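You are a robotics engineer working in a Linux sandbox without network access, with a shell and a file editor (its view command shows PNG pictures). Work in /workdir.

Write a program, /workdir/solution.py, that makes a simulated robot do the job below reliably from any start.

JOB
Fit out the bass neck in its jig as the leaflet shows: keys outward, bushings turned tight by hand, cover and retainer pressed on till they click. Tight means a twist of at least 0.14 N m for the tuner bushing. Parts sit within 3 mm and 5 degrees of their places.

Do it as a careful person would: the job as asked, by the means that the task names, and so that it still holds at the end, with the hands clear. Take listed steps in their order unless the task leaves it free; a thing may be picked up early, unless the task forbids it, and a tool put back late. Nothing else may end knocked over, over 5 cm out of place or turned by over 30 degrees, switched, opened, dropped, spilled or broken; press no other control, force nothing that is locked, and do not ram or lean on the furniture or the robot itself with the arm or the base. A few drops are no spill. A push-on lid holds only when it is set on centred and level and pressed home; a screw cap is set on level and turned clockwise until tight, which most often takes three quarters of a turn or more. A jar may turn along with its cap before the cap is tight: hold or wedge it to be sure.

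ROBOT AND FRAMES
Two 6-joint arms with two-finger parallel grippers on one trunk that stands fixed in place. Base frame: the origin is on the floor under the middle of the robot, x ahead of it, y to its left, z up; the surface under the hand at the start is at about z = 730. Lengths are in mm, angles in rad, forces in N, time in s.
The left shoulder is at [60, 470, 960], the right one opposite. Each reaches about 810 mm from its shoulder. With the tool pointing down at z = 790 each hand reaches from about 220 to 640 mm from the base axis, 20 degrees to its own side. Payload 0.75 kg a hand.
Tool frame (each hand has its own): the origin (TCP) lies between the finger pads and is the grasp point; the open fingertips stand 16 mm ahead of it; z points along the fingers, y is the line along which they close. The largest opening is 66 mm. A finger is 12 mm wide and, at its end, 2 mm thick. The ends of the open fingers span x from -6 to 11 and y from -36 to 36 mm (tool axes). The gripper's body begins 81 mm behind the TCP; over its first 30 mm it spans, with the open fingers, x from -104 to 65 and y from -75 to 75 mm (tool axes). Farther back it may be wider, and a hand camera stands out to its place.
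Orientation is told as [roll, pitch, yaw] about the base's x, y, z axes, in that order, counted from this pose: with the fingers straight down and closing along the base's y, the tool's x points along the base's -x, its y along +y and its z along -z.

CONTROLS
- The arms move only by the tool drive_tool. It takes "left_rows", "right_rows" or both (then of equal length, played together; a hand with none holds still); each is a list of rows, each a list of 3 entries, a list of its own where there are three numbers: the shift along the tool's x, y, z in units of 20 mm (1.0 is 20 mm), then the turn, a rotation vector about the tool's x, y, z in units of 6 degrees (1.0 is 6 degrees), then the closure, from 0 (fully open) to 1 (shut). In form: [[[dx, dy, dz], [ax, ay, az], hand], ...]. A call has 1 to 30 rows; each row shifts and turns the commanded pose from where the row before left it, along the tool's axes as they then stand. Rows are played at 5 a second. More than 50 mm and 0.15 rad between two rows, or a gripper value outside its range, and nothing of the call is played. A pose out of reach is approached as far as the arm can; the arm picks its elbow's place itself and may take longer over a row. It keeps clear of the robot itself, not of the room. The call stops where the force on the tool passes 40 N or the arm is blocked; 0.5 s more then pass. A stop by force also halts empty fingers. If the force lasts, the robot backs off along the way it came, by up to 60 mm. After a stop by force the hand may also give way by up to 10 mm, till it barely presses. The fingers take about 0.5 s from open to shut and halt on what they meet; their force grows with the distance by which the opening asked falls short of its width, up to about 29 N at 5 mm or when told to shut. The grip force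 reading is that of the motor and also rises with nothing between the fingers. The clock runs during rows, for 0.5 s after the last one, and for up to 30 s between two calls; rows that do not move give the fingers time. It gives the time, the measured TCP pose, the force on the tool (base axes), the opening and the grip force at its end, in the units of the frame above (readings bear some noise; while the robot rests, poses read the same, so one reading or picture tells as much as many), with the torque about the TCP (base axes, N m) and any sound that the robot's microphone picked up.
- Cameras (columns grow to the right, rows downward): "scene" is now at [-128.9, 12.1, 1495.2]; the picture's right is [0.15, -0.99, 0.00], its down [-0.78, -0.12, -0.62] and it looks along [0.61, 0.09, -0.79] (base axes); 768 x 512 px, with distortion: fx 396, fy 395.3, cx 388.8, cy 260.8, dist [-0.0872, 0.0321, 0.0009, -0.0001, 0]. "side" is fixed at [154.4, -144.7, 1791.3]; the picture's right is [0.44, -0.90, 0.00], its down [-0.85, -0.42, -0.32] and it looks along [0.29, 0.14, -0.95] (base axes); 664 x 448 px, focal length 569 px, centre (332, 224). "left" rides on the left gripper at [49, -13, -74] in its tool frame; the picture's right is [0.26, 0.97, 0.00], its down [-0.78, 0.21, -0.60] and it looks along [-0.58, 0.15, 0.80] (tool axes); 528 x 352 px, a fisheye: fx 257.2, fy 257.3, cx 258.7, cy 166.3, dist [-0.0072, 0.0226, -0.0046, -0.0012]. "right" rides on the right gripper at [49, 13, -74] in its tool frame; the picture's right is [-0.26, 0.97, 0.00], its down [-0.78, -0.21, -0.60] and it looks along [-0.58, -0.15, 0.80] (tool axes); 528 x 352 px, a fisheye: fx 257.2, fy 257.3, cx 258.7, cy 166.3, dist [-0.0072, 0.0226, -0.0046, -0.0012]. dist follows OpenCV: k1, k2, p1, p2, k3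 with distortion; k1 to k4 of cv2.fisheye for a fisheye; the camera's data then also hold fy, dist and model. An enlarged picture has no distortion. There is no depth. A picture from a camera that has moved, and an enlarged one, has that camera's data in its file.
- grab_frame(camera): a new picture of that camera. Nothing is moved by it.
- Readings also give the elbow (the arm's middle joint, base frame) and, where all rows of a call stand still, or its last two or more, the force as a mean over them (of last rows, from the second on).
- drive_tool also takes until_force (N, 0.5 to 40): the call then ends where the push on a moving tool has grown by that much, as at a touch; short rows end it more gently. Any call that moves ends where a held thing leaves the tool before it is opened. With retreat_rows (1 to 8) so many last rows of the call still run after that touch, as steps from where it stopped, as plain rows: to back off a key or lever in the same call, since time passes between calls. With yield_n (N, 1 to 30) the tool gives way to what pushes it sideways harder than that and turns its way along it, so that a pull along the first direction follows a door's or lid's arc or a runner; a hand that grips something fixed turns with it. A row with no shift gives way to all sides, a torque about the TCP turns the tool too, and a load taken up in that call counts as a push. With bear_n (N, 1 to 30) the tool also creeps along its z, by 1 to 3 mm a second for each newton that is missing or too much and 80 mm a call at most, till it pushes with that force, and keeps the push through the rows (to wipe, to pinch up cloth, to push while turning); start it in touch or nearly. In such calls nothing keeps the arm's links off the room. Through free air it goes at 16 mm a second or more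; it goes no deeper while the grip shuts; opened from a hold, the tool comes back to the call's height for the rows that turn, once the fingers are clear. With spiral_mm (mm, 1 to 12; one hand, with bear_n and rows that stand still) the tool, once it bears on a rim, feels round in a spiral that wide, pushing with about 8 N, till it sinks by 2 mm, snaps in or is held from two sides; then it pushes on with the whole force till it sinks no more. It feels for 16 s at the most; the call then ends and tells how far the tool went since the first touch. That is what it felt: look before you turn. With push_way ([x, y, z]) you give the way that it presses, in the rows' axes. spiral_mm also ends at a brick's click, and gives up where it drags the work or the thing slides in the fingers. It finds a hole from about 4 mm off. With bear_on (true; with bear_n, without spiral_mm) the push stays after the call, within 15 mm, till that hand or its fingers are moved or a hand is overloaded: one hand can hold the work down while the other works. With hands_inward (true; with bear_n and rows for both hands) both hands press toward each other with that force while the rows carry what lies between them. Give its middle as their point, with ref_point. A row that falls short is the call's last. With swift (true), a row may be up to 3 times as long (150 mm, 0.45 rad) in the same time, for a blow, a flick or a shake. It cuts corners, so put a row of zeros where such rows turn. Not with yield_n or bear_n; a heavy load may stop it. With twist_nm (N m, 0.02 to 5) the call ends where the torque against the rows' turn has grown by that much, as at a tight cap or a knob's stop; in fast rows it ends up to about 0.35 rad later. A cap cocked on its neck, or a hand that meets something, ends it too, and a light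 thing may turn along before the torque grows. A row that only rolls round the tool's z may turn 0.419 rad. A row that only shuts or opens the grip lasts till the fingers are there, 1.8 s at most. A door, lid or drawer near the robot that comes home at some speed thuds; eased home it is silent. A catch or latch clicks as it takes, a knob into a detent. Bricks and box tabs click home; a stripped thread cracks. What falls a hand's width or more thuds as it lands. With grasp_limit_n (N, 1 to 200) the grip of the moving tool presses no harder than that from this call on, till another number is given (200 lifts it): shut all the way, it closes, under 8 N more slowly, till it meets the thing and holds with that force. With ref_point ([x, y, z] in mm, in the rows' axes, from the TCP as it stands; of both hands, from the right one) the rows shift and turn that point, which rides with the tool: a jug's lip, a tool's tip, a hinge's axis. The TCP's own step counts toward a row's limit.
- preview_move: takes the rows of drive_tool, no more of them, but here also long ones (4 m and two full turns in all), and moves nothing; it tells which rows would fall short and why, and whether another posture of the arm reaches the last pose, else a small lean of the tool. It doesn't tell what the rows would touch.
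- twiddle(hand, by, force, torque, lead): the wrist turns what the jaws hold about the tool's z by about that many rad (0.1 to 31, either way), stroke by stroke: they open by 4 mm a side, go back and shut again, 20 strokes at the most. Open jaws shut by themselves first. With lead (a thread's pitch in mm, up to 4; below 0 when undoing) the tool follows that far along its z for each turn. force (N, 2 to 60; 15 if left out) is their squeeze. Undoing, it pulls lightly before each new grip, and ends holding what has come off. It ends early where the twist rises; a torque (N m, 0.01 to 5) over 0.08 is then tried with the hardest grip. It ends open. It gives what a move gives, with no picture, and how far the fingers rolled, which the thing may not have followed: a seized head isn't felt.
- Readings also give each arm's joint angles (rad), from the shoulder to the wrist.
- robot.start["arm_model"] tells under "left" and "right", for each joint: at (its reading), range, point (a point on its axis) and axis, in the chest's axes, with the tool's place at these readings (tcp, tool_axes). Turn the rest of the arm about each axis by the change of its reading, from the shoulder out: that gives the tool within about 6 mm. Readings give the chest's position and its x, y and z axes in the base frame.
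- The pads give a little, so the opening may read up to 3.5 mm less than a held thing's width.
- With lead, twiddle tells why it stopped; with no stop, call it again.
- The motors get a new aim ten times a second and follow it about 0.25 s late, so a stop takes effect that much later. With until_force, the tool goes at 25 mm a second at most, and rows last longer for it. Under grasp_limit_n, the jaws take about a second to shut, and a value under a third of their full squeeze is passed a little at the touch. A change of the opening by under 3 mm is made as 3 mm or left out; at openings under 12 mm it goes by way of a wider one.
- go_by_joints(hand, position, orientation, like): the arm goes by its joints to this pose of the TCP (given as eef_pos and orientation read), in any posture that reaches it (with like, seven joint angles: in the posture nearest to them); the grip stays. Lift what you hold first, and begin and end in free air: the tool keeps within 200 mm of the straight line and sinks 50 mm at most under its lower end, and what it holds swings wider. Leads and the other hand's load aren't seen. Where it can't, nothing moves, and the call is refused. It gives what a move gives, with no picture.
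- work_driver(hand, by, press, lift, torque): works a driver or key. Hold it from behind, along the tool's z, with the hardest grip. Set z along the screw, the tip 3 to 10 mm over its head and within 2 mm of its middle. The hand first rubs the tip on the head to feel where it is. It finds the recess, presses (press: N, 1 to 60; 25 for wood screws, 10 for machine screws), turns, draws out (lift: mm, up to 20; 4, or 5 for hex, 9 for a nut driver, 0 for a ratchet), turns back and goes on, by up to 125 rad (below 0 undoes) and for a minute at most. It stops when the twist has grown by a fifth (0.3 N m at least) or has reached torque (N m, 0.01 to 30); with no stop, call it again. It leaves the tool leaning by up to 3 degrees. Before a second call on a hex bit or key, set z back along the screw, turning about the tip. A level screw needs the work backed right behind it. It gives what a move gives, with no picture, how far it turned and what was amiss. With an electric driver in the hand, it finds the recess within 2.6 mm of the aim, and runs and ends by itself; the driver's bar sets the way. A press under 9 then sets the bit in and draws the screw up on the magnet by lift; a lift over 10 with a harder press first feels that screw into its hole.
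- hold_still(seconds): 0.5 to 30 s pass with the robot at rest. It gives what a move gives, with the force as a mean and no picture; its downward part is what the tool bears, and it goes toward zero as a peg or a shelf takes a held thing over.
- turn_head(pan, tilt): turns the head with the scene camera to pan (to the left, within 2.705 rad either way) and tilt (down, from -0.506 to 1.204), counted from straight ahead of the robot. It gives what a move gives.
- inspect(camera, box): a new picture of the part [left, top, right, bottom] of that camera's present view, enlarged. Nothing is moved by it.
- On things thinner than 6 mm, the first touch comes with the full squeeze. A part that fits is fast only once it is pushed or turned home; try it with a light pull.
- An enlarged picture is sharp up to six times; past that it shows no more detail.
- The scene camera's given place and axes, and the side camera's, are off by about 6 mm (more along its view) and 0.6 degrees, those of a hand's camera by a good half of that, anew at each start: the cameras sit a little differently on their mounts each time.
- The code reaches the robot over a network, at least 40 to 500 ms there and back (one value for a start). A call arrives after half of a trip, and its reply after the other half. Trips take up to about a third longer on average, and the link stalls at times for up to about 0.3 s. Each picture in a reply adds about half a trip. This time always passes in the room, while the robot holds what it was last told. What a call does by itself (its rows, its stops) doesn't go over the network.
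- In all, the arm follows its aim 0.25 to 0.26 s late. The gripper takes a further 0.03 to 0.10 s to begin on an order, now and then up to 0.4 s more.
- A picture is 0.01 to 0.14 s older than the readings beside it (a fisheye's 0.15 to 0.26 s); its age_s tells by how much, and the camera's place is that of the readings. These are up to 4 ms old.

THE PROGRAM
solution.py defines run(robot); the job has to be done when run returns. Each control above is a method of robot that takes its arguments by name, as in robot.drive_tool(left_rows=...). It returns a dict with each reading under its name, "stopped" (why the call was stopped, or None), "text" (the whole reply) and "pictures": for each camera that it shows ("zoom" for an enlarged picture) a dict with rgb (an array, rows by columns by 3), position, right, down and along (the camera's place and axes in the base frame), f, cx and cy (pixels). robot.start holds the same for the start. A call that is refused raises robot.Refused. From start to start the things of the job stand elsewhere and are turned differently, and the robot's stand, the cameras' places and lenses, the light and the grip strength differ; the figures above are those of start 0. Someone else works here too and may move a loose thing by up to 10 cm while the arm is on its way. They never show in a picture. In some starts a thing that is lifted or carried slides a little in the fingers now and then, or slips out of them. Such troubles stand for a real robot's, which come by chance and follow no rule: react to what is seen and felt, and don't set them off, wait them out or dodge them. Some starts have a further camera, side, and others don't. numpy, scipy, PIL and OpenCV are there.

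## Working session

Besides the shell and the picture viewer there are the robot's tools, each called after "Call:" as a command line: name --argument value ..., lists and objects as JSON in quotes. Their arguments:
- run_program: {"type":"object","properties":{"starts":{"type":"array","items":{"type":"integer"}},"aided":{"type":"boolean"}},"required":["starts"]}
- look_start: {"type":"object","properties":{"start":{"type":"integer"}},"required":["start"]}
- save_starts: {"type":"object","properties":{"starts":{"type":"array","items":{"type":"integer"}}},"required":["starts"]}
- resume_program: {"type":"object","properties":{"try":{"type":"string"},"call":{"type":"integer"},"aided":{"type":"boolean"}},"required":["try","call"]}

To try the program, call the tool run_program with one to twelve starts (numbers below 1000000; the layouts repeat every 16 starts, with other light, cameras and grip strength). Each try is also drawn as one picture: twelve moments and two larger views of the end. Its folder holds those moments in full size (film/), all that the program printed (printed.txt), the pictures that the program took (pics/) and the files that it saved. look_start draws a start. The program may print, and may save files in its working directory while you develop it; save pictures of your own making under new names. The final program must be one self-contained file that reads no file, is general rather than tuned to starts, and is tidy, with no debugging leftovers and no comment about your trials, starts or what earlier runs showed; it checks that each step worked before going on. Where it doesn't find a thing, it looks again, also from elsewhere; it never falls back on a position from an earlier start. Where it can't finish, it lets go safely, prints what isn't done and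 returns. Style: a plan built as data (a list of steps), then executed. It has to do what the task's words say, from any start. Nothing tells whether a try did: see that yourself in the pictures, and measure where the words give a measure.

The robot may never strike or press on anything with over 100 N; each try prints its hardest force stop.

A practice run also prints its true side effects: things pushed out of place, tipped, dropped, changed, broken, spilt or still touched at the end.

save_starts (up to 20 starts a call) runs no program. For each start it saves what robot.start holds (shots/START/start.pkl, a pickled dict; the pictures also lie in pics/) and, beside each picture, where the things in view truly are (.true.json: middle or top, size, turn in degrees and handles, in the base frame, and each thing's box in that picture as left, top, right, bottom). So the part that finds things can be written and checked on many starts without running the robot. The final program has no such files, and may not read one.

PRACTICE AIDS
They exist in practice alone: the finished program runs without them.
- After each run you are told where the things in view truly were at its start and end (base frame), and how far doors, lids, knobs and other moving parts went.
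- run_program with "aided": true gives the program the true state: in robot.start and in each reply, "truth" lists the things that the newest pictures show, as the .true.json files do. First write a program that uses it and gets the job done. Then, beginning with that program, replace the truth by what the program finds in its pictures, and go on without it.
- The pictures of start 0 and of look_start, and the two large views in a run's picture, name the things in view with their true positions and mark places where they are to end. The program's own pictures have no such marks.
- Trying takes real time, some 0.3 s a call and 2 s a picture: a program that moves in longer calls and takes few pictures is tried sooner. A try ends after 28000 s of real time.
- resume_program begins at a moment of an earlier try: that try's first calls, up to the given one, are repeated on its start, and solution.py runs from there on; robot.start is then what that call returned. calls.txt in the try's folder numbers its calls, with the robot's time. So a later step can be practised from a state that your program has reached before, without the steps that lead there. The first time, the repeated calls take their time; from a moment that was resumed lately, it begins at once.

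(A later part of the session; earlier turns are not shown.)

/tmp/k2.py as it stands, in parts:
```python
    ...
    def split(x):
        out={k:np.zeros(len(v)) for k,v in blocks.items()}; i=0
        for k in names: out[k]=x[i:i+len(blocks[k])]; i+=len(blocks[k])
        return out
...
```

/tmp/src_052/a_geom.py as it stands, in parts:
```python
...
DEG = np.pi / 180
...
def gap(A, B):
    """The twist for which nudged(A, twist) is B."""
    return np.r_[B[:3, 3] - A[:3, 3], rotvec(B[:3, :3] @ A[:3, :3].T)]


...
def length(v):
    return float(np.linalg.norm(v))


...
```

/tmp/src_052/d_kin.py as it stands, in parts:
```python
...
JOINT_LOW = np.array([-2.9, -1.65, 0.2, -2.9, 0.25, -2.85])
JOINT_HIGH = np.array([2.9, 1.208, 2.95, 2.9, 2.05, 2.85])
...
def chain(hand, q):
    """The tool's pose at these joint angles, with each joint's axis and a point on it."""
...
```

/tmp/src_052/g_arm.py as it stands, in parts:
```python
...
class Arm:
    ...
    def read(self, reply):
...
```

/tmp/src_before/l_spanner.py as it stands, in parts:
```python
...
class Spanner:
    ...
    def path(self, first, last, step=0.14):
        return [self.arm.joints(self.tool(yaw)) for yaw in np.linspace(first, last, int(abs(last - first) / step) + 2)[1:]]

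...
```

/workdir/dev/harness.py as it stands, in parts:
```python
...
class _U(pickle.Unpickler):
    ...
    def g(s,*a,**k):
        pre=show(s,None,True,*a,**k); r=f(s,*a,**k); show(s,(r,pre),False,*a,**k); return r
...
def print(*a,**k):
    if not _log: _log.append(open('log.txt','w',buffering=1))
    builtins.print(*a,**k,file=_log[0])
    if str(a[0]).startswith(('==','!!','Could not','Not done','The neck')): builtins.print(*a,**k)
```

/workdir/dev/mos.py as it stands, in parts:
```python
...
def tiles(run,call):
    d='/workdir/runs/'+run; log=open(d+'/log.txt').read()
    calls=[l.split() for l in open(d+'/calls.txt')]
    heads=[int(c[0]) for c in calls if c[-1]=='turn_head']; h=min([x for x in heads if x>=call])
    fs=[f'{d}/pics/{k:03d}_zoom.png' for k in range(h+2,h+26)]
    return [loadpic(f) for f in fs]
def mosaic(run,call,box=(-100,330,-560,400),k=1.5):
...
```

```bash
cd /workdir; ls runs/055_start326/pics | wc -l; ls runs/055_start326/pics | grep png | tr '\n' ' ' | cut -c1-1500; grep -n turn_head runs/055_start326/calls.txt; sed -n 640,652p runs/055_start326/calls.txt; df -h /workdir | tail -1
```

```text
928
000_left.png 000_right.png 000_scene.png 000_side.png 005_scene.png 006_zoom.png 007_zoom.png 008_zoom.png 009_zoom.png 011_zoom.png 012_zoom.png 013_zoom.png 014_zoom.png 015_zoom.png 016_zoom.png 017_zoom.png 018_zoom.png 019_zoom.png 020_zoom.png 021_zoom.png 022_zoom.png 023_zoom.png 024_zoom.png 025_zoom.png 026_zoom.png 027_zoom.png 028_zoom.png 029_zoom.png 030_zoom.png 033_zoom.png 035_left.png 038_left.png 040_zoom.png 043_zoom.png 046_zoom.png 048_zoom.png 051_zoom.png 053_zoom.png 058_right.png 061_right.png 063_zoom.png 066_zoom.png 069_zoom.png 071_zoom.png 074_zoom.png 079_zoom.png 081_zoom.png 084_zoom.png 087_zoom.png 091_zoom.png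 096_zoom.png 098_zoom.png 1001_zoom.png 1003_zoom.png 1005_zoom.png 1007_zoom.png 1009_zoom.png 1011_zoom.png 1013_zoom.png 1019_zoom.png 1021_zoom.png 1026_scene.png 1027_zoom.png 1028_zoom.png 1029_zoom.png 1030_zoom.png 1031_zoom.png 1032_zoom.png 1033_zoom.png 1034_zoom.png 1035_zoom.png 1036_zoom.png 1037_zoom.png 1038_zoom.png 1039_zoom.png 103_zoom.png 1040_zoom.png 1041_zoom.png 1042_zoom.png 1043_zoom.png 1044_zoom.png 1045_zoom.png 1046_zoom.png 1047_zoom.png 1048_zoom.png 1049_zoom.png 1050_zoom.png 1052_zoom.png 1054_zoom.png 1058_zoom.png 1060_zoom.png 1064_zoom.png 1066_zoom.png 1068_zoom.png 1070_zoom.png 1073_zoom.png 1075_zoom.png 1077_zoom.png 1079_zoom.png 1081_right.png 1083_right.png 1085_right.png 1089_left.png 1091_left.png 1093_left.png 1097_right.png 1099_right.png 1101_right.png 1105_left.png 1107_left.png 1
3:3 5.6 s turn_head
112:112 277.4 s turn_head
210:210 489.9 s turn_head
286:286 655.4 s turn_head
647:647 1475.1 s turn_head
811:811 2143.5 s turn_head
965:965 2803.3 s turn_head
640 1441.6 s drive_tool
641 1443.7 s drive_tool
642 1443.8 s inspect
643 1447.9 s drive_tool
644 1448.0 s inspect
645 1473.1 s drive_tool
646 1474.0 s go_by_joints
647 1475.1 s turn_head
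648 1475.2 s grab_frame
649 1479.3 s inspect
650 1479.5 s inspect
651 1479.7 s inspect
652 1480.0 s inspect
/dev/vda        252G   52G   30G  64% /
```

```bash
cd /workdir; python3 - <<'EOF'
s=open('dev/mos.py').read()
a=s.index("    d='/workdir/runs/'+run"); b=s.index("    return [loadpic")
s=s[:a]+"""    fs=sorted(glob.glob('/workdir/runs/'+run+'/pics/*.png'),key=lambda f:int(os.path.basename(f).split('_')[0]))
    k=[i for i,f in enumerate(fs) if 'scene' in f and int(os.path.basename(f).split('_')[0])>=call][0]; fs=fs[k+1:k+25]
"""+s[b:]
open('dev/mos.py','w').write(s)
EOF
python3 dev/mos.py 055_start326:640 055_start334:600 055_start327:606 055_start320:771 055_start324:527 055_start323:412 && echo ok
```

```text
ok
```

View /tmp/a.png

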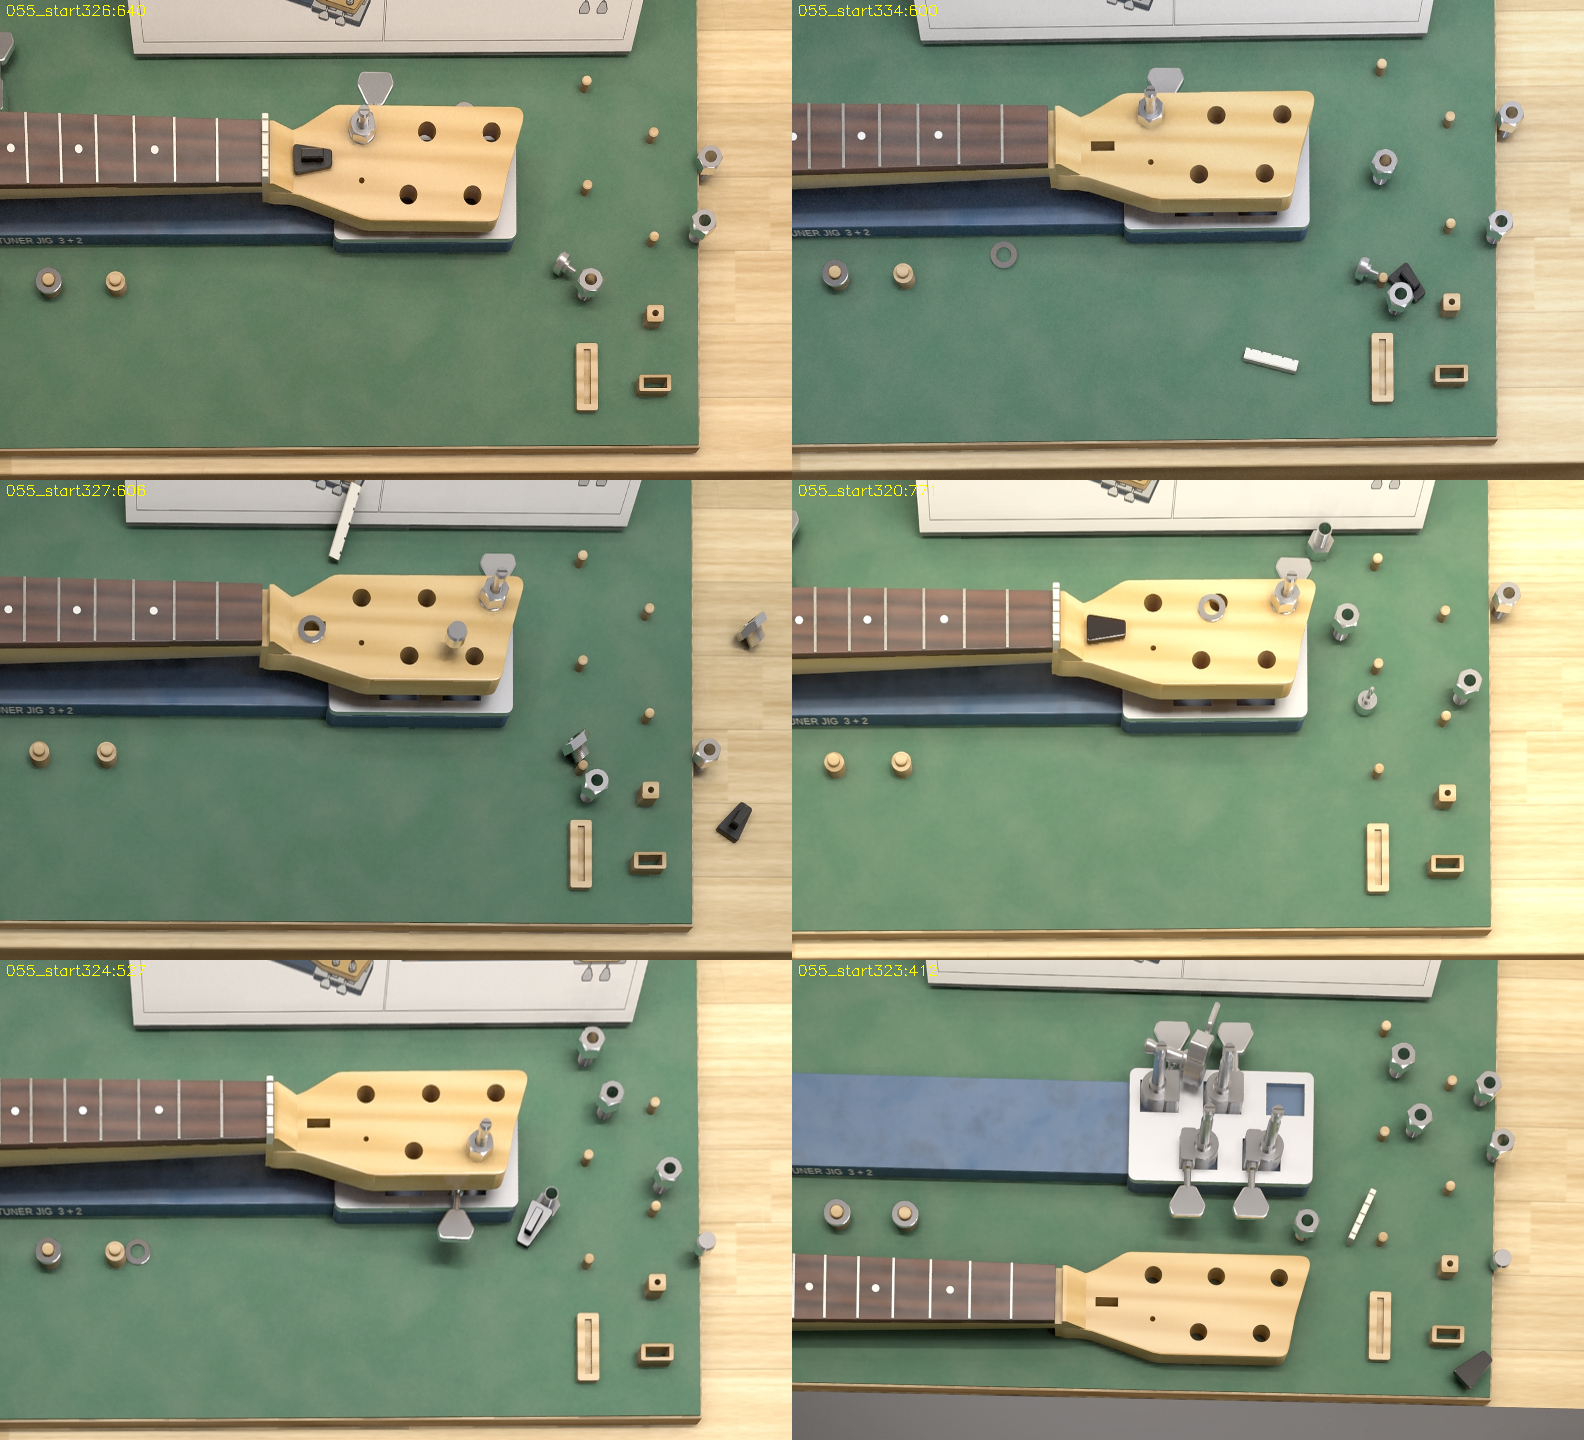

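```bash
cd /workdir; cat > dev/lf <<'EOF'
#!/bin/bash
cd /workdir; dev/lg $1 $2 $3 | grep -vE "settle|\] move|^ *\[[0-9]+\] look [lr]( kit:[^ ]*)?( neck:[^ ]*( d\[[^]]*\])?)? *$" | sed "s/'up', //; s/\[(//; s/ cpu.*//; s/, /,/g" | cut -c1-${4:-170}
EOF
chmod +x dev/lf; dev/lf 055_start320 765 885 220; echo; dev/lf 055_start327 600 680 220
```

```text
[765] DROP retainer [93. -396. 70.]
[769] look r kit:0.92/364 neck:0.85/1236 retainer:0.03/141!
Could not press the retainer on: the retainer is not in the fingers as it should be.
!! at call 769
[770] grip 12 -> 11.9 0.0
[775] examine retainer [131. -203. 42.] -> [] ['neck:0.80/1824'] calls 4
#### step 20 press the retainer on call 775 t 1911.4
[803] t=1935.0 survey
tuner 178*@(260,262,0) 161*@(245,109,-0) 155*@(320,283,-0) 151*@(245,171,0) 13@(268,-323,-0)
washer 113*@(72,118,8) 108*@(72,174,8) 84*@(72,230,8) 50*@(258,-572,0)
bushing 179*@(129,-463,-0) 173*@(184,-363,-0) 102*@(211,-501,-10) 50*@(125,-384,0) 50@(109,75,0) 50@(133,175,0) 50@(132,251,0)
nut
cover 50@(136,-130,0)
retainer 40*@(253,-346,0) 37@(135,-8,0) 21@(136,43,0)
[807] examine retainer [253. -346. 0.] -> 'bushing',([254.4,-344.7,17.7]),([-0.01,0.03,-1.]),-4)] ['bushing:0.69/358'] calls 4
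[813] examine retainer [135. -8. 0.] -> [] ['neck:0.83/786'] calls 6
[817] examine retainer [136. 43. 0.] -> [] ['neck:0.88/745'] calls 4
[823] examine cover [136. -130. 0.] -> [] ['neck:0.80/1542'] calls 6
[829] examine bushing [109. 75. 0.] -> [] ['neck:0.87/845'] calls 6
[833] examine bushing [133. 175. 0.] -> [] ['neck:0.85/1471'] calls 4
[883] examine retainer [72. 62. -0.] -> 'retainer',([72.4,62.1,18.8]),([0.01,0.01,-1.]),98)] ['retainer:0.65/218'] calls 2
[883] t=2265.3 plan retainer left final=False from [72. 62. 19.] to [-0. -51. 8.] tilt 50 -40 st [444,449] w=16 d=3.0 poor=False
[885] look l kit:0.86/465 neck:0.48/332! retainer:0.46/417 d[0.18 0.24 0.55 | 0.0 0.0 -1.5]

[600] DROP retainer [127. -270. 73.]
[604] look r kit:0.94/525 neck:0.84/1375 retainer:0.04/117!
Could not press the retainer on: the retainer is not in the fingers as it should be.
!! at call 604
[605] grip 12 -> 12.0 0.1
[610] examine retainer [130. -201. 42.] -> [] ['neck:0.87/1803'] calls 4
#### step 20 press the retainer on call 610 t 1351.8
[638] t=1377.8 survey
tuner 207*@(345,147,-0) 193*@(245,233,0) 187*@(245,171,0) 157*@(240,331,-0)
washer 129*@(72,118,8) 119*@(72,174,8) 115*@(72,230,8) 50*@(87,-392,0)
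bushing 208*@(44,-399,-0) 156*@(78,-499,-10) 50*@(182,-537,0) 50*@(109,75,0)
nut
cover 139*@(25,-527,-10)
retainer 46*@(248,-187,0)
[642] examine retainer [248. -187. 0.] -> 'nut',([257.1,-195.1,14.]),([0.5 ,-0.83,0.23]),-43)] ['nut:0.67/268 d[0.16 0.21 0.17 | -3.3 2.2 -0.7]'] calls 4 c
[644] examine bushing [44. -399. -0.] -> 'bushing',([43.5,-398.9,0.3]),([0. ,0.01,1.]),-2)] ['bushing:0.83/503'] calls 2
[646] examine bushing [78. -499. -10.] -> 'bushing',([77.6,-498.2,-9.9]),([-0. ,0.01,1.]),43)] ['bushing:0.77/525'] calls 2
[650] examine cover [25. -527. -10.] -> 'cover',([28.7,-530.4,0.3]),([-0.02,-0.01,-1.]),-9)] ['cover:0.78/310'] calls 4
[654] examine washer [72. 118. 8.] -> 'washer',([72.3,118.2,8.2]),([0.,-0.,1.]),-2)] ['washer:0.77/411'] calls 4
[656] examine tuner [345. 147. -0.] -> 'tuner',([322.3,142.5,0.1]),([-0.,-0.,1.]),31)] ['tuner:0.62/677'] calls 2
```

```bash
cd /workdir; dev/lf 055_start333 77 330 190 | grep -vE "push|grip [1-9]" | head -90
```

```text
[77] DROP tuner [191. -165. 97.]
[81] look l kit:0.98/1019 tuner:0.03/787!
Could not set tuner 1 in its pocket,key outward: the tuner is not in the fingers as it should be.
!! at call 81
[89] examine tuner [190. -208. 16.] -> [] ['kit:0.93/1933'] calls 6
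#### step 2 set tuner 1 in its pocket,key outward call 89 t 207.6
[117] t=244.0 survey
tuner 192*@(299,151,-0) 172*@(344,266,-0) 163*@(245,233,0) 50*@(302,366,0) 17@(276,-160,-0)
washer 121*@(72,118,8) 117*@(72,6,8) 113*@(72,62,8) 110*@(72,174,8) 95*@(72,230,8)
bushing 179*@(86,-374,-0) 154*@(108,-448,-0) 149*@(158,-373,-0) 143*@(173,-431,-0) 134*@(226,-350,-0)
nut 148*@(-56,-412,-1)
cover 58*@(-3,-505,-10) 57@(255,-166,-0)
retainer 50*@(57,-419,0) 50@(109,75,0) 27@(255,-196,0) 22@(253,-143,0)
[119] examine tuner [299. 151. -0.] -> 'tuner',([297.3,173. ,0.6]),([-0.,-0.,1.]),-67)] ['tuner:0.65/833'] calls 2
[119] t=285.3 plan tuner left final=True from [297. 173. 1.] to [123. -238. 12.] tilt -45 -45 st [526,558] w=9.2 d=8 poor=False
[121] look l tuner:0.71/821
[124] look l tuner:0.75/928
[126] grip 0 -> 8.2 32.8
[128] look l tuner:0.65/296
[130] DROP tuner [183. -160. 85.]
[134] look l kit:0.98/1471 tuner:0.16/132!
Could not set tuner 1 in its pocket,key outward: the tuner is not in the fingers as it should be.
!! at call 134
[142] examine tuner [103. -231. 16.] -> [] ['neck:0.72/855'] calls 6
#### step 2 set tuner 1 in its pocket,key outward call 142 t 342.9
[170] t=371.2 survey
tuner 172*@(344,266,-0) 161*@(245,233,0) 50*@(187,-161,0) 50*@(243,-167,0) 50*@(302,365,0)
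washer 119*@(72,6,8) 118*@(72,118,8) 110*@(72,62,8) 108*@(72,174,8) 95*@(72,230,8)
bushing 177*@(86,-374,-0) 154*@(158,-373,-0) 150*@(108,-448,-0) 144*@(226,-350,-0) 138*@(173,-431,-0) 50@(109,75,0)
nut 147*@(-56,-412,-1)
cover 58*@(-3,-505,-10)
retainer 48*@(48,-414,-0)
[172] examine tuner [245. 233. 0.] -> 'tuner',([223.5,240.4,0.6]),([-0.,0.,1.]),0)] ['tuner:0.69/835'] calls 2
[172] t=412.6 plan tuner left final=True from [224. 240. 1.] to [169. -200. 12.] tilt -40 -40 st [442,560] w=9.2 d=8 poor=False
[174] look l kit:0.69/504 tuner:0.78/963
[177] look l kit:0.79/168 tuner:0.77/1259
[179] grip 0 -> 8.2 33.3
[181] look l kit:0.89/127 tuner:0.74/881
[182] DROP tuner [178. 31. 84.]
[186] look l kit:0.98/1033 tuner:0.03/810!
Could not set tuner 1 in its pocket,key outward: the tuner is not in the fingers as it should be.
!! at call 186
[194] examine tuner [191. -207. 16.] -> [] ['kit:0.89/2019'] calls 6
#### step 2 set tuner 1 in its pocket,key outward call 194 t 472.5
[222] t=508.9 survey
tuner 173*@(344,266,-0) 50*@(160,-159,0) 50*@(224,59,0) 50*@(301,365,0)
washer 120*@(72,118,8) 118*@(72,6,8) 116*@(72,62,8) 104*@(72,174,8) 99*@(72,230,8)
bushing 175*@(85,-374,-0) 156*@(226,-350,-0) 153*@(157,-373,-0) 150*@(108,-448,-0) 137*@(172,-431,-0) 50@(109,75,0)
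nut 149*@(-56,-412,-1)
cover 61*@(-3,-504,-10) 57@(255,-166,-0)
retainer 48*@(48,-414,-0) 28@(255,-195,0) 23@(253,-143,0)
[224] examine tuner [344. 266. -0.] -> 'tuner',([324.2,257.1,0.6]),([-0.,-0.,1.]),42)] ['tuner:0.68/820'] calls 2
[224] t=549.1 plan tuner left final=True from [324. 257. 1.] to [169. -200. 12.] tilt 40 40 st [485,566] w=9.2 d=8 poor=False
[226] look l tuner:0.65/1148 d[2.67 -0.08 0.35 | -0.2 0.1 0.1]
[230] look l tuner:0.58/1181 d[-3.55 0.39 -0.22 | -0.0 -0.1 0.2]
[232] grip 0 -> 8.2 32.9
[234] look l tuner:0.57/910 d[1.83 -1.31 0.32 | -1.2 -1.0 -1.3]
[236] look l kit:0.65/1500 tuner:0.48/872
[240] look l kit:0.64/1517 tuner:0.43/877 d[-0.12 0.97 -0.25 | 2.1 0.6 -0.3]
[250] look l kit:0.78/1467 tuner:0.44/777 d[-5.03 8.43 4.05 | 19.7 12.1 -0.3]
[254] look l kit:0.85/1196 tuner:0.43/714
[264] look l kit:0.82/1236 tuner:0.42/726
[268] look l kit:0.85/1243 tuner:0.47/723 d[0.81 -0.54 -0.23 | -1.0 -1.3 -2.1]
[278] look l kit:0.82/1139 tuner:0.39/763
[282] look l kit:0.85/1230 tuner:0.41/747
Could not set tuner 1 in its pocket,key outward: the tuner does not go in.
!! at call 291
[298] examine tuner [344. 267. 0.] -> 'tuner',([310.3,262.9,0.7]),([-0.,-0.,1.]),48)] ['tuner:0.67/588'] calls 2
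#### step 2 set tuner 1 in its pocket,key outward call 298 t 751.0
[298] t=751.0 plan tuner left final=True from [310. 263. 1.] to [169. -200. 12.] tilt 45 45 st [471,561] w=9.2 d=8 poor=False
[300] look l kit:0.83/169 tuner:0.64/1008
[304] look l tuner:0.56/1002
[307] look l tuner:0.57/927
[313] look l tuner:0.55/977
[319] look l tuner:0.54/958
Could not set tuner 1 in its pocket,key outward: the fingers do not get round the tuner.
!! at call 324
!! gave up at step 2 call 326
== done 0:62 1:62 t 808.8
```

```bash
cd /workdir; dev/lf 055_start334 142 219 150; dev/lf 055_start334 478 502 150;  dev/lf 055_start334 570 580 150; dev/lf 055_start326 400 430 150
```

```text
[142] DROP washer [107. -79. 112.]
[143] heard: thud
[146] look l neck:0.90/1429 tuner:0.75/384 washer:0.04/233!
Could not put washer 1 on its post: the washer is not in the fingers as it should be.
!! at call 146
[147] grip 12 -> 12.0 0.0
[150] look l kit:0.94/323 neck:0.86/1384 d[-0.03 -0.89 0.08 | -0.0 0.0 0.0] tuner:0.74/287
[152] look l kit:0.97/176 neck:0.87/1298 tuner:0.66/201
[152] examine washer [168. -202. 54.] -> 'washer',([183.3,-220.1,48.8]),([-0.06,0.5 ,0.86]),85)] ['washer:0.84/234'] calls 4
#### step 8 put washer 1 on its post call 152 t 355.8
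[152] t=355.8 plan washer right final=True from [183. -220. 49.] to [169. -200. 42.] tilt -38 -50 st [550,513] w=21.5 d=3.5 poor=False
[156] look r kit:0.92/222 neck:0.82/983 washer:0.09/594!
Could not put washer 1 on its post: a washer is not where it was seen.
!! at call 156
[157] grip 40 -> 40.0 0.0
[162] examine washer [184. -220. 42.] -> [] ['neck:0.62/2122'] calls 4
#### step 8 put washer 1 on its post call 162 t 416.8
[190] t=451.2 survey
tuner 241*@(334,242,-0) 226*@(245,233,0) 225*@(330,148,-0) 184*@(245,295,0)
washer 161*@(88,-79,-0) 156*@(72,118,8) 146*@(72,230,8) 146*@(72,174,8) 144*@(72,62,8)
bushing 248*@(44,-404,-0) 183*@(152,-392,-0) 154*@(199,-499,-10) 139*@(103,-487,-2) 133*@(225,-363,-0)
nut 179*@(-73,-386,-11)
cover 50*@(16,-501,0)
retainer 85*@(43,-449,0) 32@(109,83,0)
[192] examine washer [88. -79. -0.] -> 'washer',([87.1,-78.8,1.2]),([0.04,-0.03,1.]),1)] ['washer:0.74/411'] calls 2
[192] t=492.2 plan washer left final=True from [87. -79. 1.] to [169. -200. 42.] tilt 32 30 st [441,558] w=21.5 d=0.8 poor=False
[194] look l kit:0.98/201 neck:0.94/208 washer:0.66/574 d[0.16 -0.21 -0.63 | 0.0 0.0 1.0]
[197] look l washer:0.70/558
[198] push [-1.43 1.27 2.13] F [-2.1 2.2 2.] w 42.0 Mz 0.02
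[199] grip 0 -> 19.2 4.5
Could not put washer 1 on its post: stopped in row 4 (left hand): the held thing left the tool; the commanded pose is now the measured one.
!! at call 200
[201] grip 12 -> 12.0 0.1
[205] examine washer [88. -80. -0.] -> 'washer',([88.8,-79.8,1.2]),([0.04,-0.03,1.]),0)] ['washer:0.67/227'] calls 3
#### step 8 put washer 1 on its post call 205 t 522.4
[205] t=522.4 plan washer left final=True from [89. -80. 1.] to [169. -200. 42.] tilt -32 -30 st [461,555] w=21.5 d=0.8 poor=False
[207] look l kit:0.97/236 neck:0.97/199 washer:0.70/576
[210] look l kit:0.98/237 washer:0.70/641
[211] push [-0.44 0.7 2.49] F [0.3 -0.8 1.4] w 42.0 Mz 0.03
[212] push [-0.64 0.2 2.19] F [-0.69 0.16 7.09] w 42.0 Mz -0.09
[213] grip 0 -> 20.8 1.1
Could not put washer 1 on its post: stopped in row 3 (left hand): the held thing left the tool; the commanded pose is now the measured one.
!! at call 214
[215] grip 12 -> 12.0 0.0
[219] examine washer [89. -77. 0.] -> 'washer',([90.9,-76.5,1.2]),([0.04,-0.03,1.]),2)] ['washer:0.67/226 d[0.16 -0.01 0.04 | -0.0 -0.1 1.7]'] calls 3
!! gave up at step 8 call 219
#### step 13 turn bushing 1 tight call 219 t 561.4
[479] examine nut [-88. -380. -10.] -> 'nut',([-70.7,-380.7,-6.3]),([0. ,1. ,-0.08]),-100)] ['nut:0.76/287 d[0.29 -0.19 0.10 | 0.0 2.3 0.2]'] calls 4
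#### step 18 set the nut in its slot call 479 t 1272.5
[479] t=1272.5 plan nut right final=False from [-71. -381. -6.] to [4. -301. 3.] tilt 4 0 st [344,459] w=45.3 d=2 poor=False
[481] look r kit:0.92/408 nut:0.65/663 d[-0.52 0.35 -1.04 | 1.2 4.8 -0.4]
[484] look r kit:0.89/250 nut:0.64/751 d[-0.05 -0.00 -0.16 | 0.1 2.0 -0.2]
[486] grip 0 -> 44.4 9.1
[488] look r kit:0.96/325 nut:0.87/631 d[-2.21 0.70 6.82 | -4.3 -23.5 0.2]
[489] grip 0 -> 43.6 32.3
[491] look r nut:0.93/615
[493] grip 53 -> 52.8 0.1
[496] examine nut [0. -300. 0.] -> 'nut',([4.1,-300.6,2.7]),([-0.01,1. ,-0.04]),-106)] ['nut:0.74/301'] calls 2
[496] t=1317.8 plan nut right final=True from [4. -301. 3.] to [146. -123. 48.] tilt -37 55 st [428,564] w=45.3 d=0 poor=False
Could not set the nut in its slot: right hand out of reach,approached as far as the arm can.
!! at call 497
[498] grip 66 -> 65.6 0.1
#### step 18 set the nut in its slot call 499 t 1328.8
[499] t=1328.8 plan nut right final=True from [4. -301. 3.] to [146. -123. 48.] tilt -37 55 st [428,564] w=45.3 d=0 poor=False
Could not set the nut in its slot: right hand out of reach,approached as far as the arm can.
!! at call 500
[501] grip 66 -> 65.6 0.1
!! gave up at step 18 call 502
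#### step 19 press the cover on call 502 t 1335.9
[570] examine cover [-0. -300. 0.] -> [] ['kit:0.96/248'] calls 4
[574] examine cover [66. -415. 0.] -> 'cover',([61.6,-414.4,10.3]),([-0.02,-0.02,-1.]),-139)] ['cover:0.69/325'] calls 4
plan: none
Could not press the cover on: a place is out of reach.
!! at call 574
[575] grip 66 -> 66.0 0.0
#### step 19 press the cover on call 576 t 1530.8
plan: none
Could not press the cover on: a place is out of reach.
!! at call 576
[577] grip 66 -> 66.0 0.0
#### step 19 press the cover on call 578 t 1538.6
plan: none
Could not press the cover on: a place is out of reach.
!! at call 578
[579] grip 66 -> 66.0 0.1
!! gave up at step 19 call 580
#### step 20 press the retainer on call 580 t 1546.1
[402] examine nut [241. -290. 0.] -> 'nut',([236. ,-287.4,0.1]),([0. ,0.01,1.]),109)] ['nut:0.61/487'] calls 3
[402] t=910.5 plan nut right final=True from [236. -287. 0.] to [145. -122. 49.] tilt 25 25 st [530,591] w=45.3 d=2 poor=False
[404] look r neck:0.98/509 nut:0.66/726
[408] look r neck:0.96/663 nut:0.65/753
[410] grip 0 -> 44.3 9.3
[412] look r neck:0.97/530 nut:0.54/697 d[2.19 0.56 0.23 | 2.4 -7.3 -0.0]
[413] grip 0 -> 43.7 32.3
Could not set the nut in its slot: a place is out of reach.
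!! at call 413
[416] grip 44 -> 45.0 2.7
[419] examine nut [237. -287. 0.] -> 'nut',([236.4,-287.9,0.1]),([-0. ,-0.01,1.]),109)] ['nut:0.55/251'] calls 2
#### step 18 set the nut in its slot call 419 t 943.7
[419] t=943.7 plan nut right final=True from [236. -288. 0.] to [145. -123. 49.] tilt 25 25 st [528,591] w=45.3 d=2 poor=False
[421] look r neck:0.95/515 nut:0.66/735
[424] look r neck:0.86/712 nut:0.66/757
[426] grip 0 -> 44.3 8.4
[428] look r neck:0.96/530 nut:0.52/692 d[1.68 0.62 -0.11 | 2.6 -7.3 -0.7]
[429] grip 0 -> 43.7 31.8
Could not set the nut in its slot: a place is out of reach.
!! at call 429
```

```bash
cd /workdir; dev/lg 055_start333 298 324 | cut -c1-120; cat > /tmp/j1.py <<'EOF'
exec(open('/workdir/dev/lib.py').read())
def joints(run):
    J=[]; f=open(f'/workdir/runs/{run}/joints.pkl','rb')
    try:
        while True: J.append(pickle.load(f))
    except EOFError: return J
EOF
cat > /tmp/j2.py <<'EOF'
exec(open('/tmp/j1.py').read())
print(JOINT_LOW,JOINT_HIGH)
for j in joints('055_start333'):
    if 300<=j['call']<=324: print(j['call'],j['by'],'q',j['q'],'err',((j['q']-j['path'][-1])*1000).round(),'trim',(j['trim']*1000).round(), 'dq',((j['path'][-1]-j['q0'])*1000).round())
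EOF
python3 /tmp/j2.py; cat src/d_kin.py
```

```text
[298] look l kit:0.85/194
[298] examine tuner [344. 267. 0.] -> [('tuner', ([310.3, 262.9, 0.7]), 'up', ([-0., -0., 1.]), 48)] ['tuner:0.67/588'] 
#### step 2 set tuner 1 in its pocket, key outward call 298 t 751.0
[298] t=751.0 plan tuner left final=True from [310. 263. 1.] to [169. -200. 12.] tilt 45 45 st [471, 561] w=9.2 d=8 poor
[300] look l kit:0.83/169 tuner:0.64/1008
[303] settle 3x [-5.6 4.1 3.36]
[304] look l tuner:0.56/1002
[306] move [-5.84 3.54 0.37] F [-0.9 0.5 -0.8]
[307] look l tuner:0.57/927
[310] settle 3x [-5.99 3.4 -0.96]
[312] move [-5.65 3.96 -1.26] F [-1.3 0.8 -0.7]
[313] look l tuner:0.55/977
[316] settle 3x [-6.06 2.2 -1.91]
[318] move [-4.73 4.13 -2.36] F [-1.3 0.5 -0.5]
[319] look l tuner:0.54/958
[322] settle 3x [-6.76 2.61 -2.86]
[324] move [-4.23 2.74 -1.19] F [-2.8 0.7 -0.7]
Could not set tuner 1 in its pocket, key outward: the fingers do not get round the tuner.
!! at call 324
[-2.9  -1.65  0.2  -2.9   0.25 -2.85] [2.9  1.21 2.95 2.9  2.05 2.85]
301 _dropping q [ 0.24  0.74  1.55 -1.18  0.44  1.55] err [   7.  -22.  -11.  110.   48. -132.] trim [0. 0. 0. 0. 0. 0.] dq [  -7.   73.    9. -212.  -72.  250.]
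302 _dropping q [ 0.23  0.74  1.55 -1.18  0.43  1.55] err [   2.  -15.   -6.  108.   43. -133.] trim [-4.  6.  6. -6. -6.  6.] dq [  -7.   22.   11. -110.  -48.  132.]
303 _dropping q [ 0.23  0.74  1.56 -1.17  0.42  1.54] err [   1.  -15.   -2.  118.   38. -141.] trim [ -5.  10.   8. -10. -10.  10.] dq [  -2.   15.    6. -108.  -43.  133.]
305 _dropping q [ 0.23  0.77  1.56 -1.23  0.41  1.6 ] err [   0.  -16.    1.  116.   28. -144.] trim [ -5.  12.   9. -12. -12.  12.] dq [  -0.   42.   -3. -172.  -40.  204.]
306 _dropping q [ 0.24  0.73  1.55 -1.08  0.47  1.42] err [   3.   -5.   -5.   86.   42. -112.] trim [ -5.  11.   8. -11. -11.  11.] dq [  1. -33.   2.  64.  12. -69.]
308 _dropping q [ 0.24  0.74  1.56 -1.2   0.43  1.57] err [   4.  -14.   -3.   97.   40. -127.] trim [-4.  8.  6. -8. -8.  8.] dq [  -5.   27.    8. -216.  -79.  270.]
309 _dropping q [ 0.23  0.75  1.56 -1.19  0.42  1.56] err [   1.  -12.    0.  108.   31. -134.] trim [ -5.  12.   6. -12. -12.  12.] dq [ -4.  14.   3. -97. -40. 127.]
310 _dropping q [ 0.23  0.75  1.56 -1.2   0.42  1.57] err [   2.   -6.   -2.  100.   34. -125.] trim [ -5.  16.   6. -16. -16.  16.] dq [  -1.   12.   -0. -108.  -31.  134.]
311 _dropping q [ 0.23  0.79  1.54 -1.24  0.41  1.62] err [  -1.   -7.    2.   92.   26. -115.] trim [ -6.  17.   6. -18. -18.  18.] dq [   1.   43.  -21. -132.  -35.  162.]
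312 _dropping q [ 0.24  0.75  1.54 -1.1   0.46  1.44] err [   0.   -2.   -3.   78.   34. -104.] trim [ -6.  15.   6. -16. -16.  16.] dq [  1. -33.   3.  62.  11. -68.]
314 _dropping q [ 0.23  0.75  1.56 -1.18  0.42  1.56] err [   3.  -11.   -3.  115.   31. -137.] trim [ -4.  12.   4. -12. -12.  12.] dq [  -5.    5.   22. -202.  -71.  251.]
315 _dropping q [ 0.23  0.75  1.56 -1.19  0.42  1.57] err [   2.   -7.   -0.  104.   31. -129.] trim [ -5.  16.   5. -16. -16.  16.] dq [  -3.   11.    3. -115.  -31.  137.]
316 _dropping q [ 0.23  0.75  1.56 -1.2   0.41  1.58] err [   2.   -6.    1.   94.   25. -116.] trim [ -6.  18.   5. -20. -20.  20.] dq [  -2.    7.    0. -104.  -31.  129.]
317 _dropping q [ 0.23  0.78  1.54 -1.21  0.41  1.59] err [  -1.   -7.    1.  103.   20. -128.] trim [ -6.  19.   5. -22. -22.  22.] dq [   3.   37.  -24. -114.  -24.  141.]
318 _dropping q [ 0.23  0.75  1.54 -1.08  0.45  1.43] err [ -1.   2.  -5.  68.  30. -93.] trim [ -6.  18.   5. -21. -21.  21.] dq [  1. -33.   3.  63.  12. -68.]
320 _dropping q [ 0.23  0.75  1.56 -1.19  0.42  1.57] err [   3.   -8.   -5.  107.   32. -128.] trim [ -5.  14.   4. -16. -16.  16.] dq [  -4.    8.   24. -215.  -64.  265.]
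321 _dropping q [ 0.23  0.76  1.55 -1.18  0.42  1.56] err [   2.   -2.   -8.  114.   31. -141.] trim [ -5.  16.   6. -19. -19.  19.] dq [  -3.    8.    5. -107.  -32.  128.]
322 _dropping q [ 0.23  0.75  1.57 -1.21  0.41  1.58] err [   1.   -6.    5.   91.   21. -117.] trim [ -6.  16.   9. -22. -22.  22.] dq [  -2.    2.    8. -114.  -31.  141.]
323 _dropping q [ 0.23  0.78  1.54 -1.21  0.41  1.59] err [  -0.   -4.   -1.  105.   22. -130.] trim [ -6.  17.   7. -24. -24.  24.] dq [   4.   35.  -27. -107.  -19.  138.]
324 _dropping q [ 0.24  0.75  1.54 -1.08  0.45  1.42] err [ -0.  -0.  -5.  71.  27. -96.] trim [ -6.  16.   6. -22. -22.  22.] dq [  1. -33.   3.  63.  12. -68.]
# ---------------------------------------------------------------- kinematics

SIDE = {"left": -1, "right": 1}
DOWN = np.diag([-1.0, 1.0, -1.0])
UPPER_ARM, FOREARM, HAND = np.array([59.55, 0, 300.0]), 300.0, 199.7
JOINT_LOW = np.array([-2.9, -1.65, 0.2, -2.9, 0.25, -2.85])
JOINT_HIGH = np.array([2.9, 1.208, 2.95, 2.9, 2.05, 2.85])
HAND_POINTS = np.array([[0, 0, -HAND], [-34, 48, -75], [-34, -48, -75], [25, 0, -70], [0, 0, 0]])
COLUMN_RADII, STAND_FRONT, STAND_TOP = np.array([92.0, 115, 115, 133, 90]), 206.0, 858.0


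def shoulder(hand):
    return np.array([60.0, -470.0 * SIDE[hand], 960.0])


def chain(hand, q):
    """The tool's pose at these joint angles, with each joint's axis and a point on it."""
    s, base = SIDE[hand], shoulder(hand)
    R0 = rz(s * q[0])
    R1 = R0 @ ry(q[1])
    R2 = R1 @ ry(q[2])
    R3 = R2 @ rz(s * q[3])
    R5 = R3 @ ry(q[4]) @ rz(s * q[5])
    elbow = base + R1 @ UPPER_ARM
    wrist = elbow + R2[:, 2] * FOREARM
    axes = np.array([s * Z, R0[:, 1], R0[:, 1], s * R2[:, 2], R3[:, 1], s * R5[:, 2]])
    return pose(R5, wrist + R5[:, 2] * HAND), axes, np.array([base, base, elbow, wrist, wrist, wrist])


def joints_for(hand, T):
    """The joint angles for tool poses, elbow up, and how far each wrist is from the shoulder."""
    s, R = SIDE[hand], T[..., :3, :3]
    w = T[..., :3, 3] - R[..., 2] * HAND - shoulder(hand)
    turn, out = np.arctan2(w[..., 1], w[..., 0]), np.hypot(w[..., 0], w[..., 1])
    stretch, upper, crook = np.hypot(out, w[..., 2]), length(UPPER_ARM), np.arctan2(UPPER_ARM[0], UPPER_ARM[2])
    bend = np.arccos(np.clip((stretch ** 2 - upper ** 2 - FOREARM ** 2) / (2 * upper * FOREARM), -1, 1))
    slope = np.arctan2(out, w[..., 2]) + np.arctan2(upper * np.sin(bend), FOREARM + upper * np.cos(bend))
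    c, d, e, f = (v[..., None] for v in (np.cos(turn), np.sin(turn), np.cos(slope), np.sin(slope)))
    radial, second = c * R[..., 0, :] + d * R[..., 1, :], c * R[..., 1, :] - d * R[..., 0, :]
    first, third = e * radial - f * R[..., 2, :], f * radial + e * R[..., 2, :]
    return np.stack([s * turn, slope - bend - crook, bend + crook, s * np.arctan2(second[..., 2], first[..., 2]),
                     np.arccos(np.clip(third[..., 2], -1, 1)), s * np.arctan2(third[..., 1], -third[..., 0])], -1), stretch


def elbow_room(hand, T):
    """How far a hand at these poses keeps from its shoulder's column and from the robot's stand."""
    points = np.swapaxes(T[..., :3, :3] @ HAND_POINTS.T, -1, -2) + T[..., None, :3, 3]
    column = np.linalg.norm((points - shoulder(hand))[..., :2], axis=-1) - COLUMN_RADII
    return np.minimum(column, np.maximum(points[..., 0] - STAND_FRONT, points[..., 2] - STAND_TOP)).min(-1)


def jacobian(hand, q, point):
    _, axes, origins = chain(hand, q)
    return np.vstack([np.cross(axes, point - origins).T, axes.T])


def mount(hand):
    """The hand camera's nominal pose in the tool frame."""
    s = SIDE[hand]
    along = unit(np.array([-0.5767, -0.154 * s, 0.8023]))
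    right = unit(np.cross(Z, along) * -1)
    return pose(np.c_[right, np.cross(along, right), along], (49, 13 * s, -74))


def tool_reading(reply, hand):
    roll, pitch, yaw = reply[hand + "_orientation"]
    return pose(rz(yaw) @ ry(pitch) @ rx(roll) @ DOWN, reply[hand + "_eef_pos"])


def tool_at(point, yaw=0.0, tilt=0.0):
    """The fingers point down, tipped by tilt toward the heading yaw."""
    return pose(rz(yaw) @ ry(-tilt) @ DOWN, point)
```

```bash
cd /workdir; cat > /tmp/j3.py <<'EOF'
exec(open('/tmp/j1.py').read())
R=[]
for d in sorted(glob.glob('/workdir/runs/05[25]_*')):
    for j in joints(os.path.basename(d)):
        if np.any(j['wrench']) or j['stop']: continue
        t=j['path'][-1]; A=chain(j['hand'],t)[0]; B=chain(j['hand'],j['q'])[0]; g=gap(A,B)
        R.append([*t,length(g[:3]),length(g[3:])/DEG,*(j['q']-t),int(d.split('start')[1]),j['call'],length(j['F'])])
R=np.array(R); print(len(R))
for k,edges in ((4,[0,.3,.35,.4,.45,.5,.55,.6,.8,1.2,1.6,1.8,1.9,2,2.1]),(3,[-3,-2,-1.5,-1.2,-.8,0,.8,1.2,1.5,2,3]),(5,[-3,-2.6,-2.2,-1.5,0,1.5,2.2,2.6,3]),(1,[-2,0,.5,1,1.1,1.15,1.2,1.3]),(2,[0,.4,.6,1,2,2.3,2.5,3])):
    print('joint',k)
    for a,b in zip(edges,edges[1:]):
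        m=(R[:,k]>=a)&(R[:,k]<b)
        if m.sum(): print(f'  {a}..{b} n={m.sum()} pos med {np.median(R[m,6]):.1f} p90 {np.percentile(R[m,6],90):.1f} max {R[m,6].max():.1f}  rot p90 {np.percentile(R[m,7],90):.1f}')
m=(R[:,4]<.5)
for r in R[m][::max(1,m.sum()//25)]: print(r[:6].round(2),r[6:8].round(1),(r[8:14]*1000).round(),r[14:].round())
EOF
python3 /tmp/j3.py
```

```text
8336
joint 4
  0..0.3 n=30 pos med 2.7 p90 19.1 max 36.4  rot p90 2.7
  0.3..0.35 n=50 pos med 2.0 p90 11.4 max 23.0  rot p90 1.0
  0.35..0.4 n=101 pos med 3.1 p90 18.2 max 25.4  rot p90 2.8
  0.4..0.45 n=130 pos med 1.9 p90 5.1 max 20.9  rot p90 0.5
  0.45..0.5 n=184 pos med 1.9 p90 4.7 max 22.8  rot p90 0.5
  0.5..0.55 n=228 pos med 1.6 p90 3.6 max 11.3  rot p90 0.4
  0.55..0.6 n=449 pos med 1.6 p90 3.2 max 24.5  rot p90 0.5
  0.6..0.8 n=2193 pos med 1.5 p90 3.3 max 23.0  rot p90 0.4
  0.8..1.2 n=3992 pos med 1.7 p90 3.3 max 29.3  rot p90 0.4
  1.2..1.6 n=978 pos med 1.7 p90 3.1 max 22.5  rot p90 0.4
  1.6..1.8 n=1 pos med 2.2 p90 2.2 max 2.2  rot p90 0.1
joint 3
  -3..-2 n=7 pos med 21.0 p90 23.5 max 24.5  rot p90 2.4
  -2..-1.5 n=49 pos med 1.9 p90 8.7 max 19.3  rot p90 1.1
  -1.5..-1.2 n=49 pos med 2.5 p90 9.2 max 23.0  rot p90 3.0
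  -1.2..-0.8 n=242 pos med 1.7 p90 3.7 max 24.5  rot p90 0.5
  -0.8..0 n=3767 pos med 1.7 p90 3.2 max 36.4  rot p90 0.4
  0..0.8 n=3974 pos med 1.6 p90 3.4 max 23.6  rot p90 0.4
  0.8..1.2 n=168 pos med 1.8 p90 3.5 max 19.0  rot p90 0.5
  1.2..1.5 n=32 pos med 2.1 p90 3.4 max 3.8  rot p90 0.5
  1.5..2 n=14 pos med 1.6 p90 2.5 max 3.3  rot p90 0.3
  2..3 n=34 pos med 11.3 p90 19.0 max 25.4  rot p90 2.6
joint 5
  -3..-2.6 n=56 pos med 2.5 p90 18.2 max 23.0  rot p90 1.7
  -2.6..-2.2 n=165 pos med 1.7 p90 3.7 max 25.4  rot p90 0.6
  -2.2..-1.5 n=744 pos med 1.5 p90 3.0 max 11.7  rot p90 0.4
  -1.5..0 n=3766 pos med 1.7 p90 3.5 max 36.4  rot p90 0.5
  0..1.5 n=2891 pos med 1.6 p90 3.3 max 24.5  rot p90 0.4
  1.5..2.2 n=487 pos med 1.6 p90 4.0 max 23.0  rot p90 0.5
  2.2..2.6 n=173 pos med 1.6 p90 3.5 max 24.5  rot p90 0.5
  2.6..3 n=54 pos med 1.7 p90 6.8 max 10.0  rot p90 0.6
joint 1
  -2..0 n=749 pos med 1.8 p90 3.3 max 29.3  rot p90 0.5
  0..0.5 n=1411 pos med 1.5 p90 2.8 max 11.4  rot p90 0.4
  0.5..1 n=5833 pos med 1.6 p90 3.5 max 36.4  rot p90 0.4
  1..1.1 n=234 pos med 2.0 p90 6.7 max 23.0  rot p90 0.6
  1.1..1.15 n=56 pos med 2.7 p90 6.9 max 24.0  rot p90 0.8
  1.15..1.2 n=50 pos med 1.7 p90 4.6 max 23.6  rot p90 0.5
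  1.2..1.3 n=3 pos med 1.2 p90 3.2 max 3.7  rot p90 0.3
joint 2
  0.4..0.6 n=4 pos med 4.5 p90 18.4 max 23.6  rot p90 1.7
  0.6..1 n=785 pos med 2.0 p90 5.2 max 24.0  rot p90 0.5
  1..2 n=6054 pos med 1.6 p90 3.3 max 36.4  rot p90 0.4
  2..2.3 n=1270 pos med 1.7 p90 3.1 max 29.3  rot p90 0.5
  2.3..2.5 n=170 pos med 1.5 p90 2.8 max 5.1  rot p90 0.4
  2.5..3 n=53 pos med 1.3 p90 2.6 max 3.4  rot p90 0.4
[ 0.79  0.57  1.88 -1.06  0.44  1.71] [3.5 0.4] [-4. -3. -3. -1. -1.  1.] [208.  55.   1.]
[ 1.15  1.1   0.93 -0.2   0.34  0.22] [1.2 0.1] [-2. -1.  1. -0. -3. -2.] [210. 394.   5.]
[ 0.26  0.6   1.91  1.31  0.44 -1.89] [0.7 0.3] [ 0. -1.  1. -4. -4.  7.] [211. 168.   3.]
[ 0.51  1.16  0.77 -0.49  0.35  0.62] [1.8 0.3] [ 0. -3.  7.  3.  1. -2.] [212. 120.   8.]
[ 0.51  1.16  0.77 -0.48  0.34  0.61] [1.5 0.1] [ 2. -5.  8. -8. -4. 11.] [212. 145.   1.]
[ 1.02  0.9   1.26 -0.6   0.45  0.95] [2.1 0.2] [-2. -2.  8.  1. -4.  2.] [212. 600.   4.]
[ 1.04  1.06  0.87 -0.01  0.46 -0.  ] [1.8 0.2] [  2.   7. -15.  -6.   8.   4.] [218. 252.   9.]
[ 1.04  1.01  0.92 -0.01  0.46 -0.  ] [1.2 0.4] [ -1.  -4.   3.   7.   4. -12.] [218. 460.  10.]
[ 0.51  0.2   2.49 -0.06  0.43  0.47] [0.5 0.2] [-1. -0.  0.  2.  2. -2.] [ 218. 1023.    2.]
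[ 0.94  0.92  1.19 -0.57  0.46  0.81] [3.5 0.3] [-4. -1. -5.  3. -0. -3.] [220. 138.   5.]
[ 0.9   1.05  0.94 -0.27  0.48  0.29] [1.7 0.2] [ 2.  3. -6. -1.  2. -1.] [220. 348.   6.]
[ 0.15  0.77  1.48  0.77  0.31 -1.05] [1.7 0.2] [ -1.  -3.   8.  13.  -1. -17.] [222.  94.   5.]
[ 0.93  1.06  0.95  0.19  0.41 -0.24] [1.1 0.4] [-0.  1. -3. -8.  6. 11.] [320. 153.   6.]
[ 0.52  0.36  2.27 -0.29  0.42  1.26] [1.4 0.3] [-1.  2. -3.  2. -3. -6.] [321. 496.   2.]
[ 0.42  0.43  1.89  0.64  0.47 -1.1 ] [1.4 0.2] [ 0. -5.  3. -1. -0.  4.] [323. 103.   4.]
[ 0.94  1.21  0.73 -0.3   0.4   0.4 ] [1.2 0.3] [-1. -2.  7.  2. -4.  3.] [324. 162.  10.]
[0.11 0.4  2.29 1.6  0.41 0.85] [2.  0.1] [  2.  -0.  -7. -19.  -2.  22.] [324. 510.   3.]
[ 1.    0.85  1.34 -0.64  0.49  0.91] [3.1 0.3] [-1. -4. -2.  4.  2. -2.] [327.  77.   2.]
[ 0.64  0.56  1.92  2.05  0.35 -2.37] [11.4  1.3] [ -0. -14.  -8.  -0.   2.   3.] [327. 747.   5.]
[ 0.89  0.91  1.44 -2.05  0.49  2.39] [22.8  2.5] [ 17. -18. -13. -15.   1.   2.] [328. 369.  15.]
[ 0.83  0.9   1.18 -0.39  0.48  0.71] [18.7  1.9] [  6. -25.  -1.   6.  -8.  -5.] [328. 487.   9.]
[0.59 1.13 0.78 0.01 0.43 0.14] [2.5 0.1] [-1.  1. -9.  4.  8. -3.] [329. 171.   1.]
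[ 0.43  1.05  0.94  0.47  0.39 -0.48] [0.9 0.1] [ 1.  2. -4. -2.  3.  2.] [329. 280.   7.]
[ 0.06  0.74  1.49  0.67  0.28 -0.84] [1.7 0.5] [ -1.   2.  -2.  17.  -6. -17.] [333. 233.   6.]
[ 0.06  0.8   1.48  0.78  0.25 -0.95] [12.2  2.3] [   8.  -26.  -14. -238.   36.  222.] [333. 294.   3.]
[ 0.23  0.76  1.56 -1.3   0.39  1.7 ] [6.1 3.2] [   2.   -2.   -8.  114.   31. -141.] [333. 321.   5.]
[0.89 0.72 1.64 1.03 0.46 1.59] [2.4 0.3] [-3.  1.  2. -3. -1.  2.] [334. 531.   4.]
```

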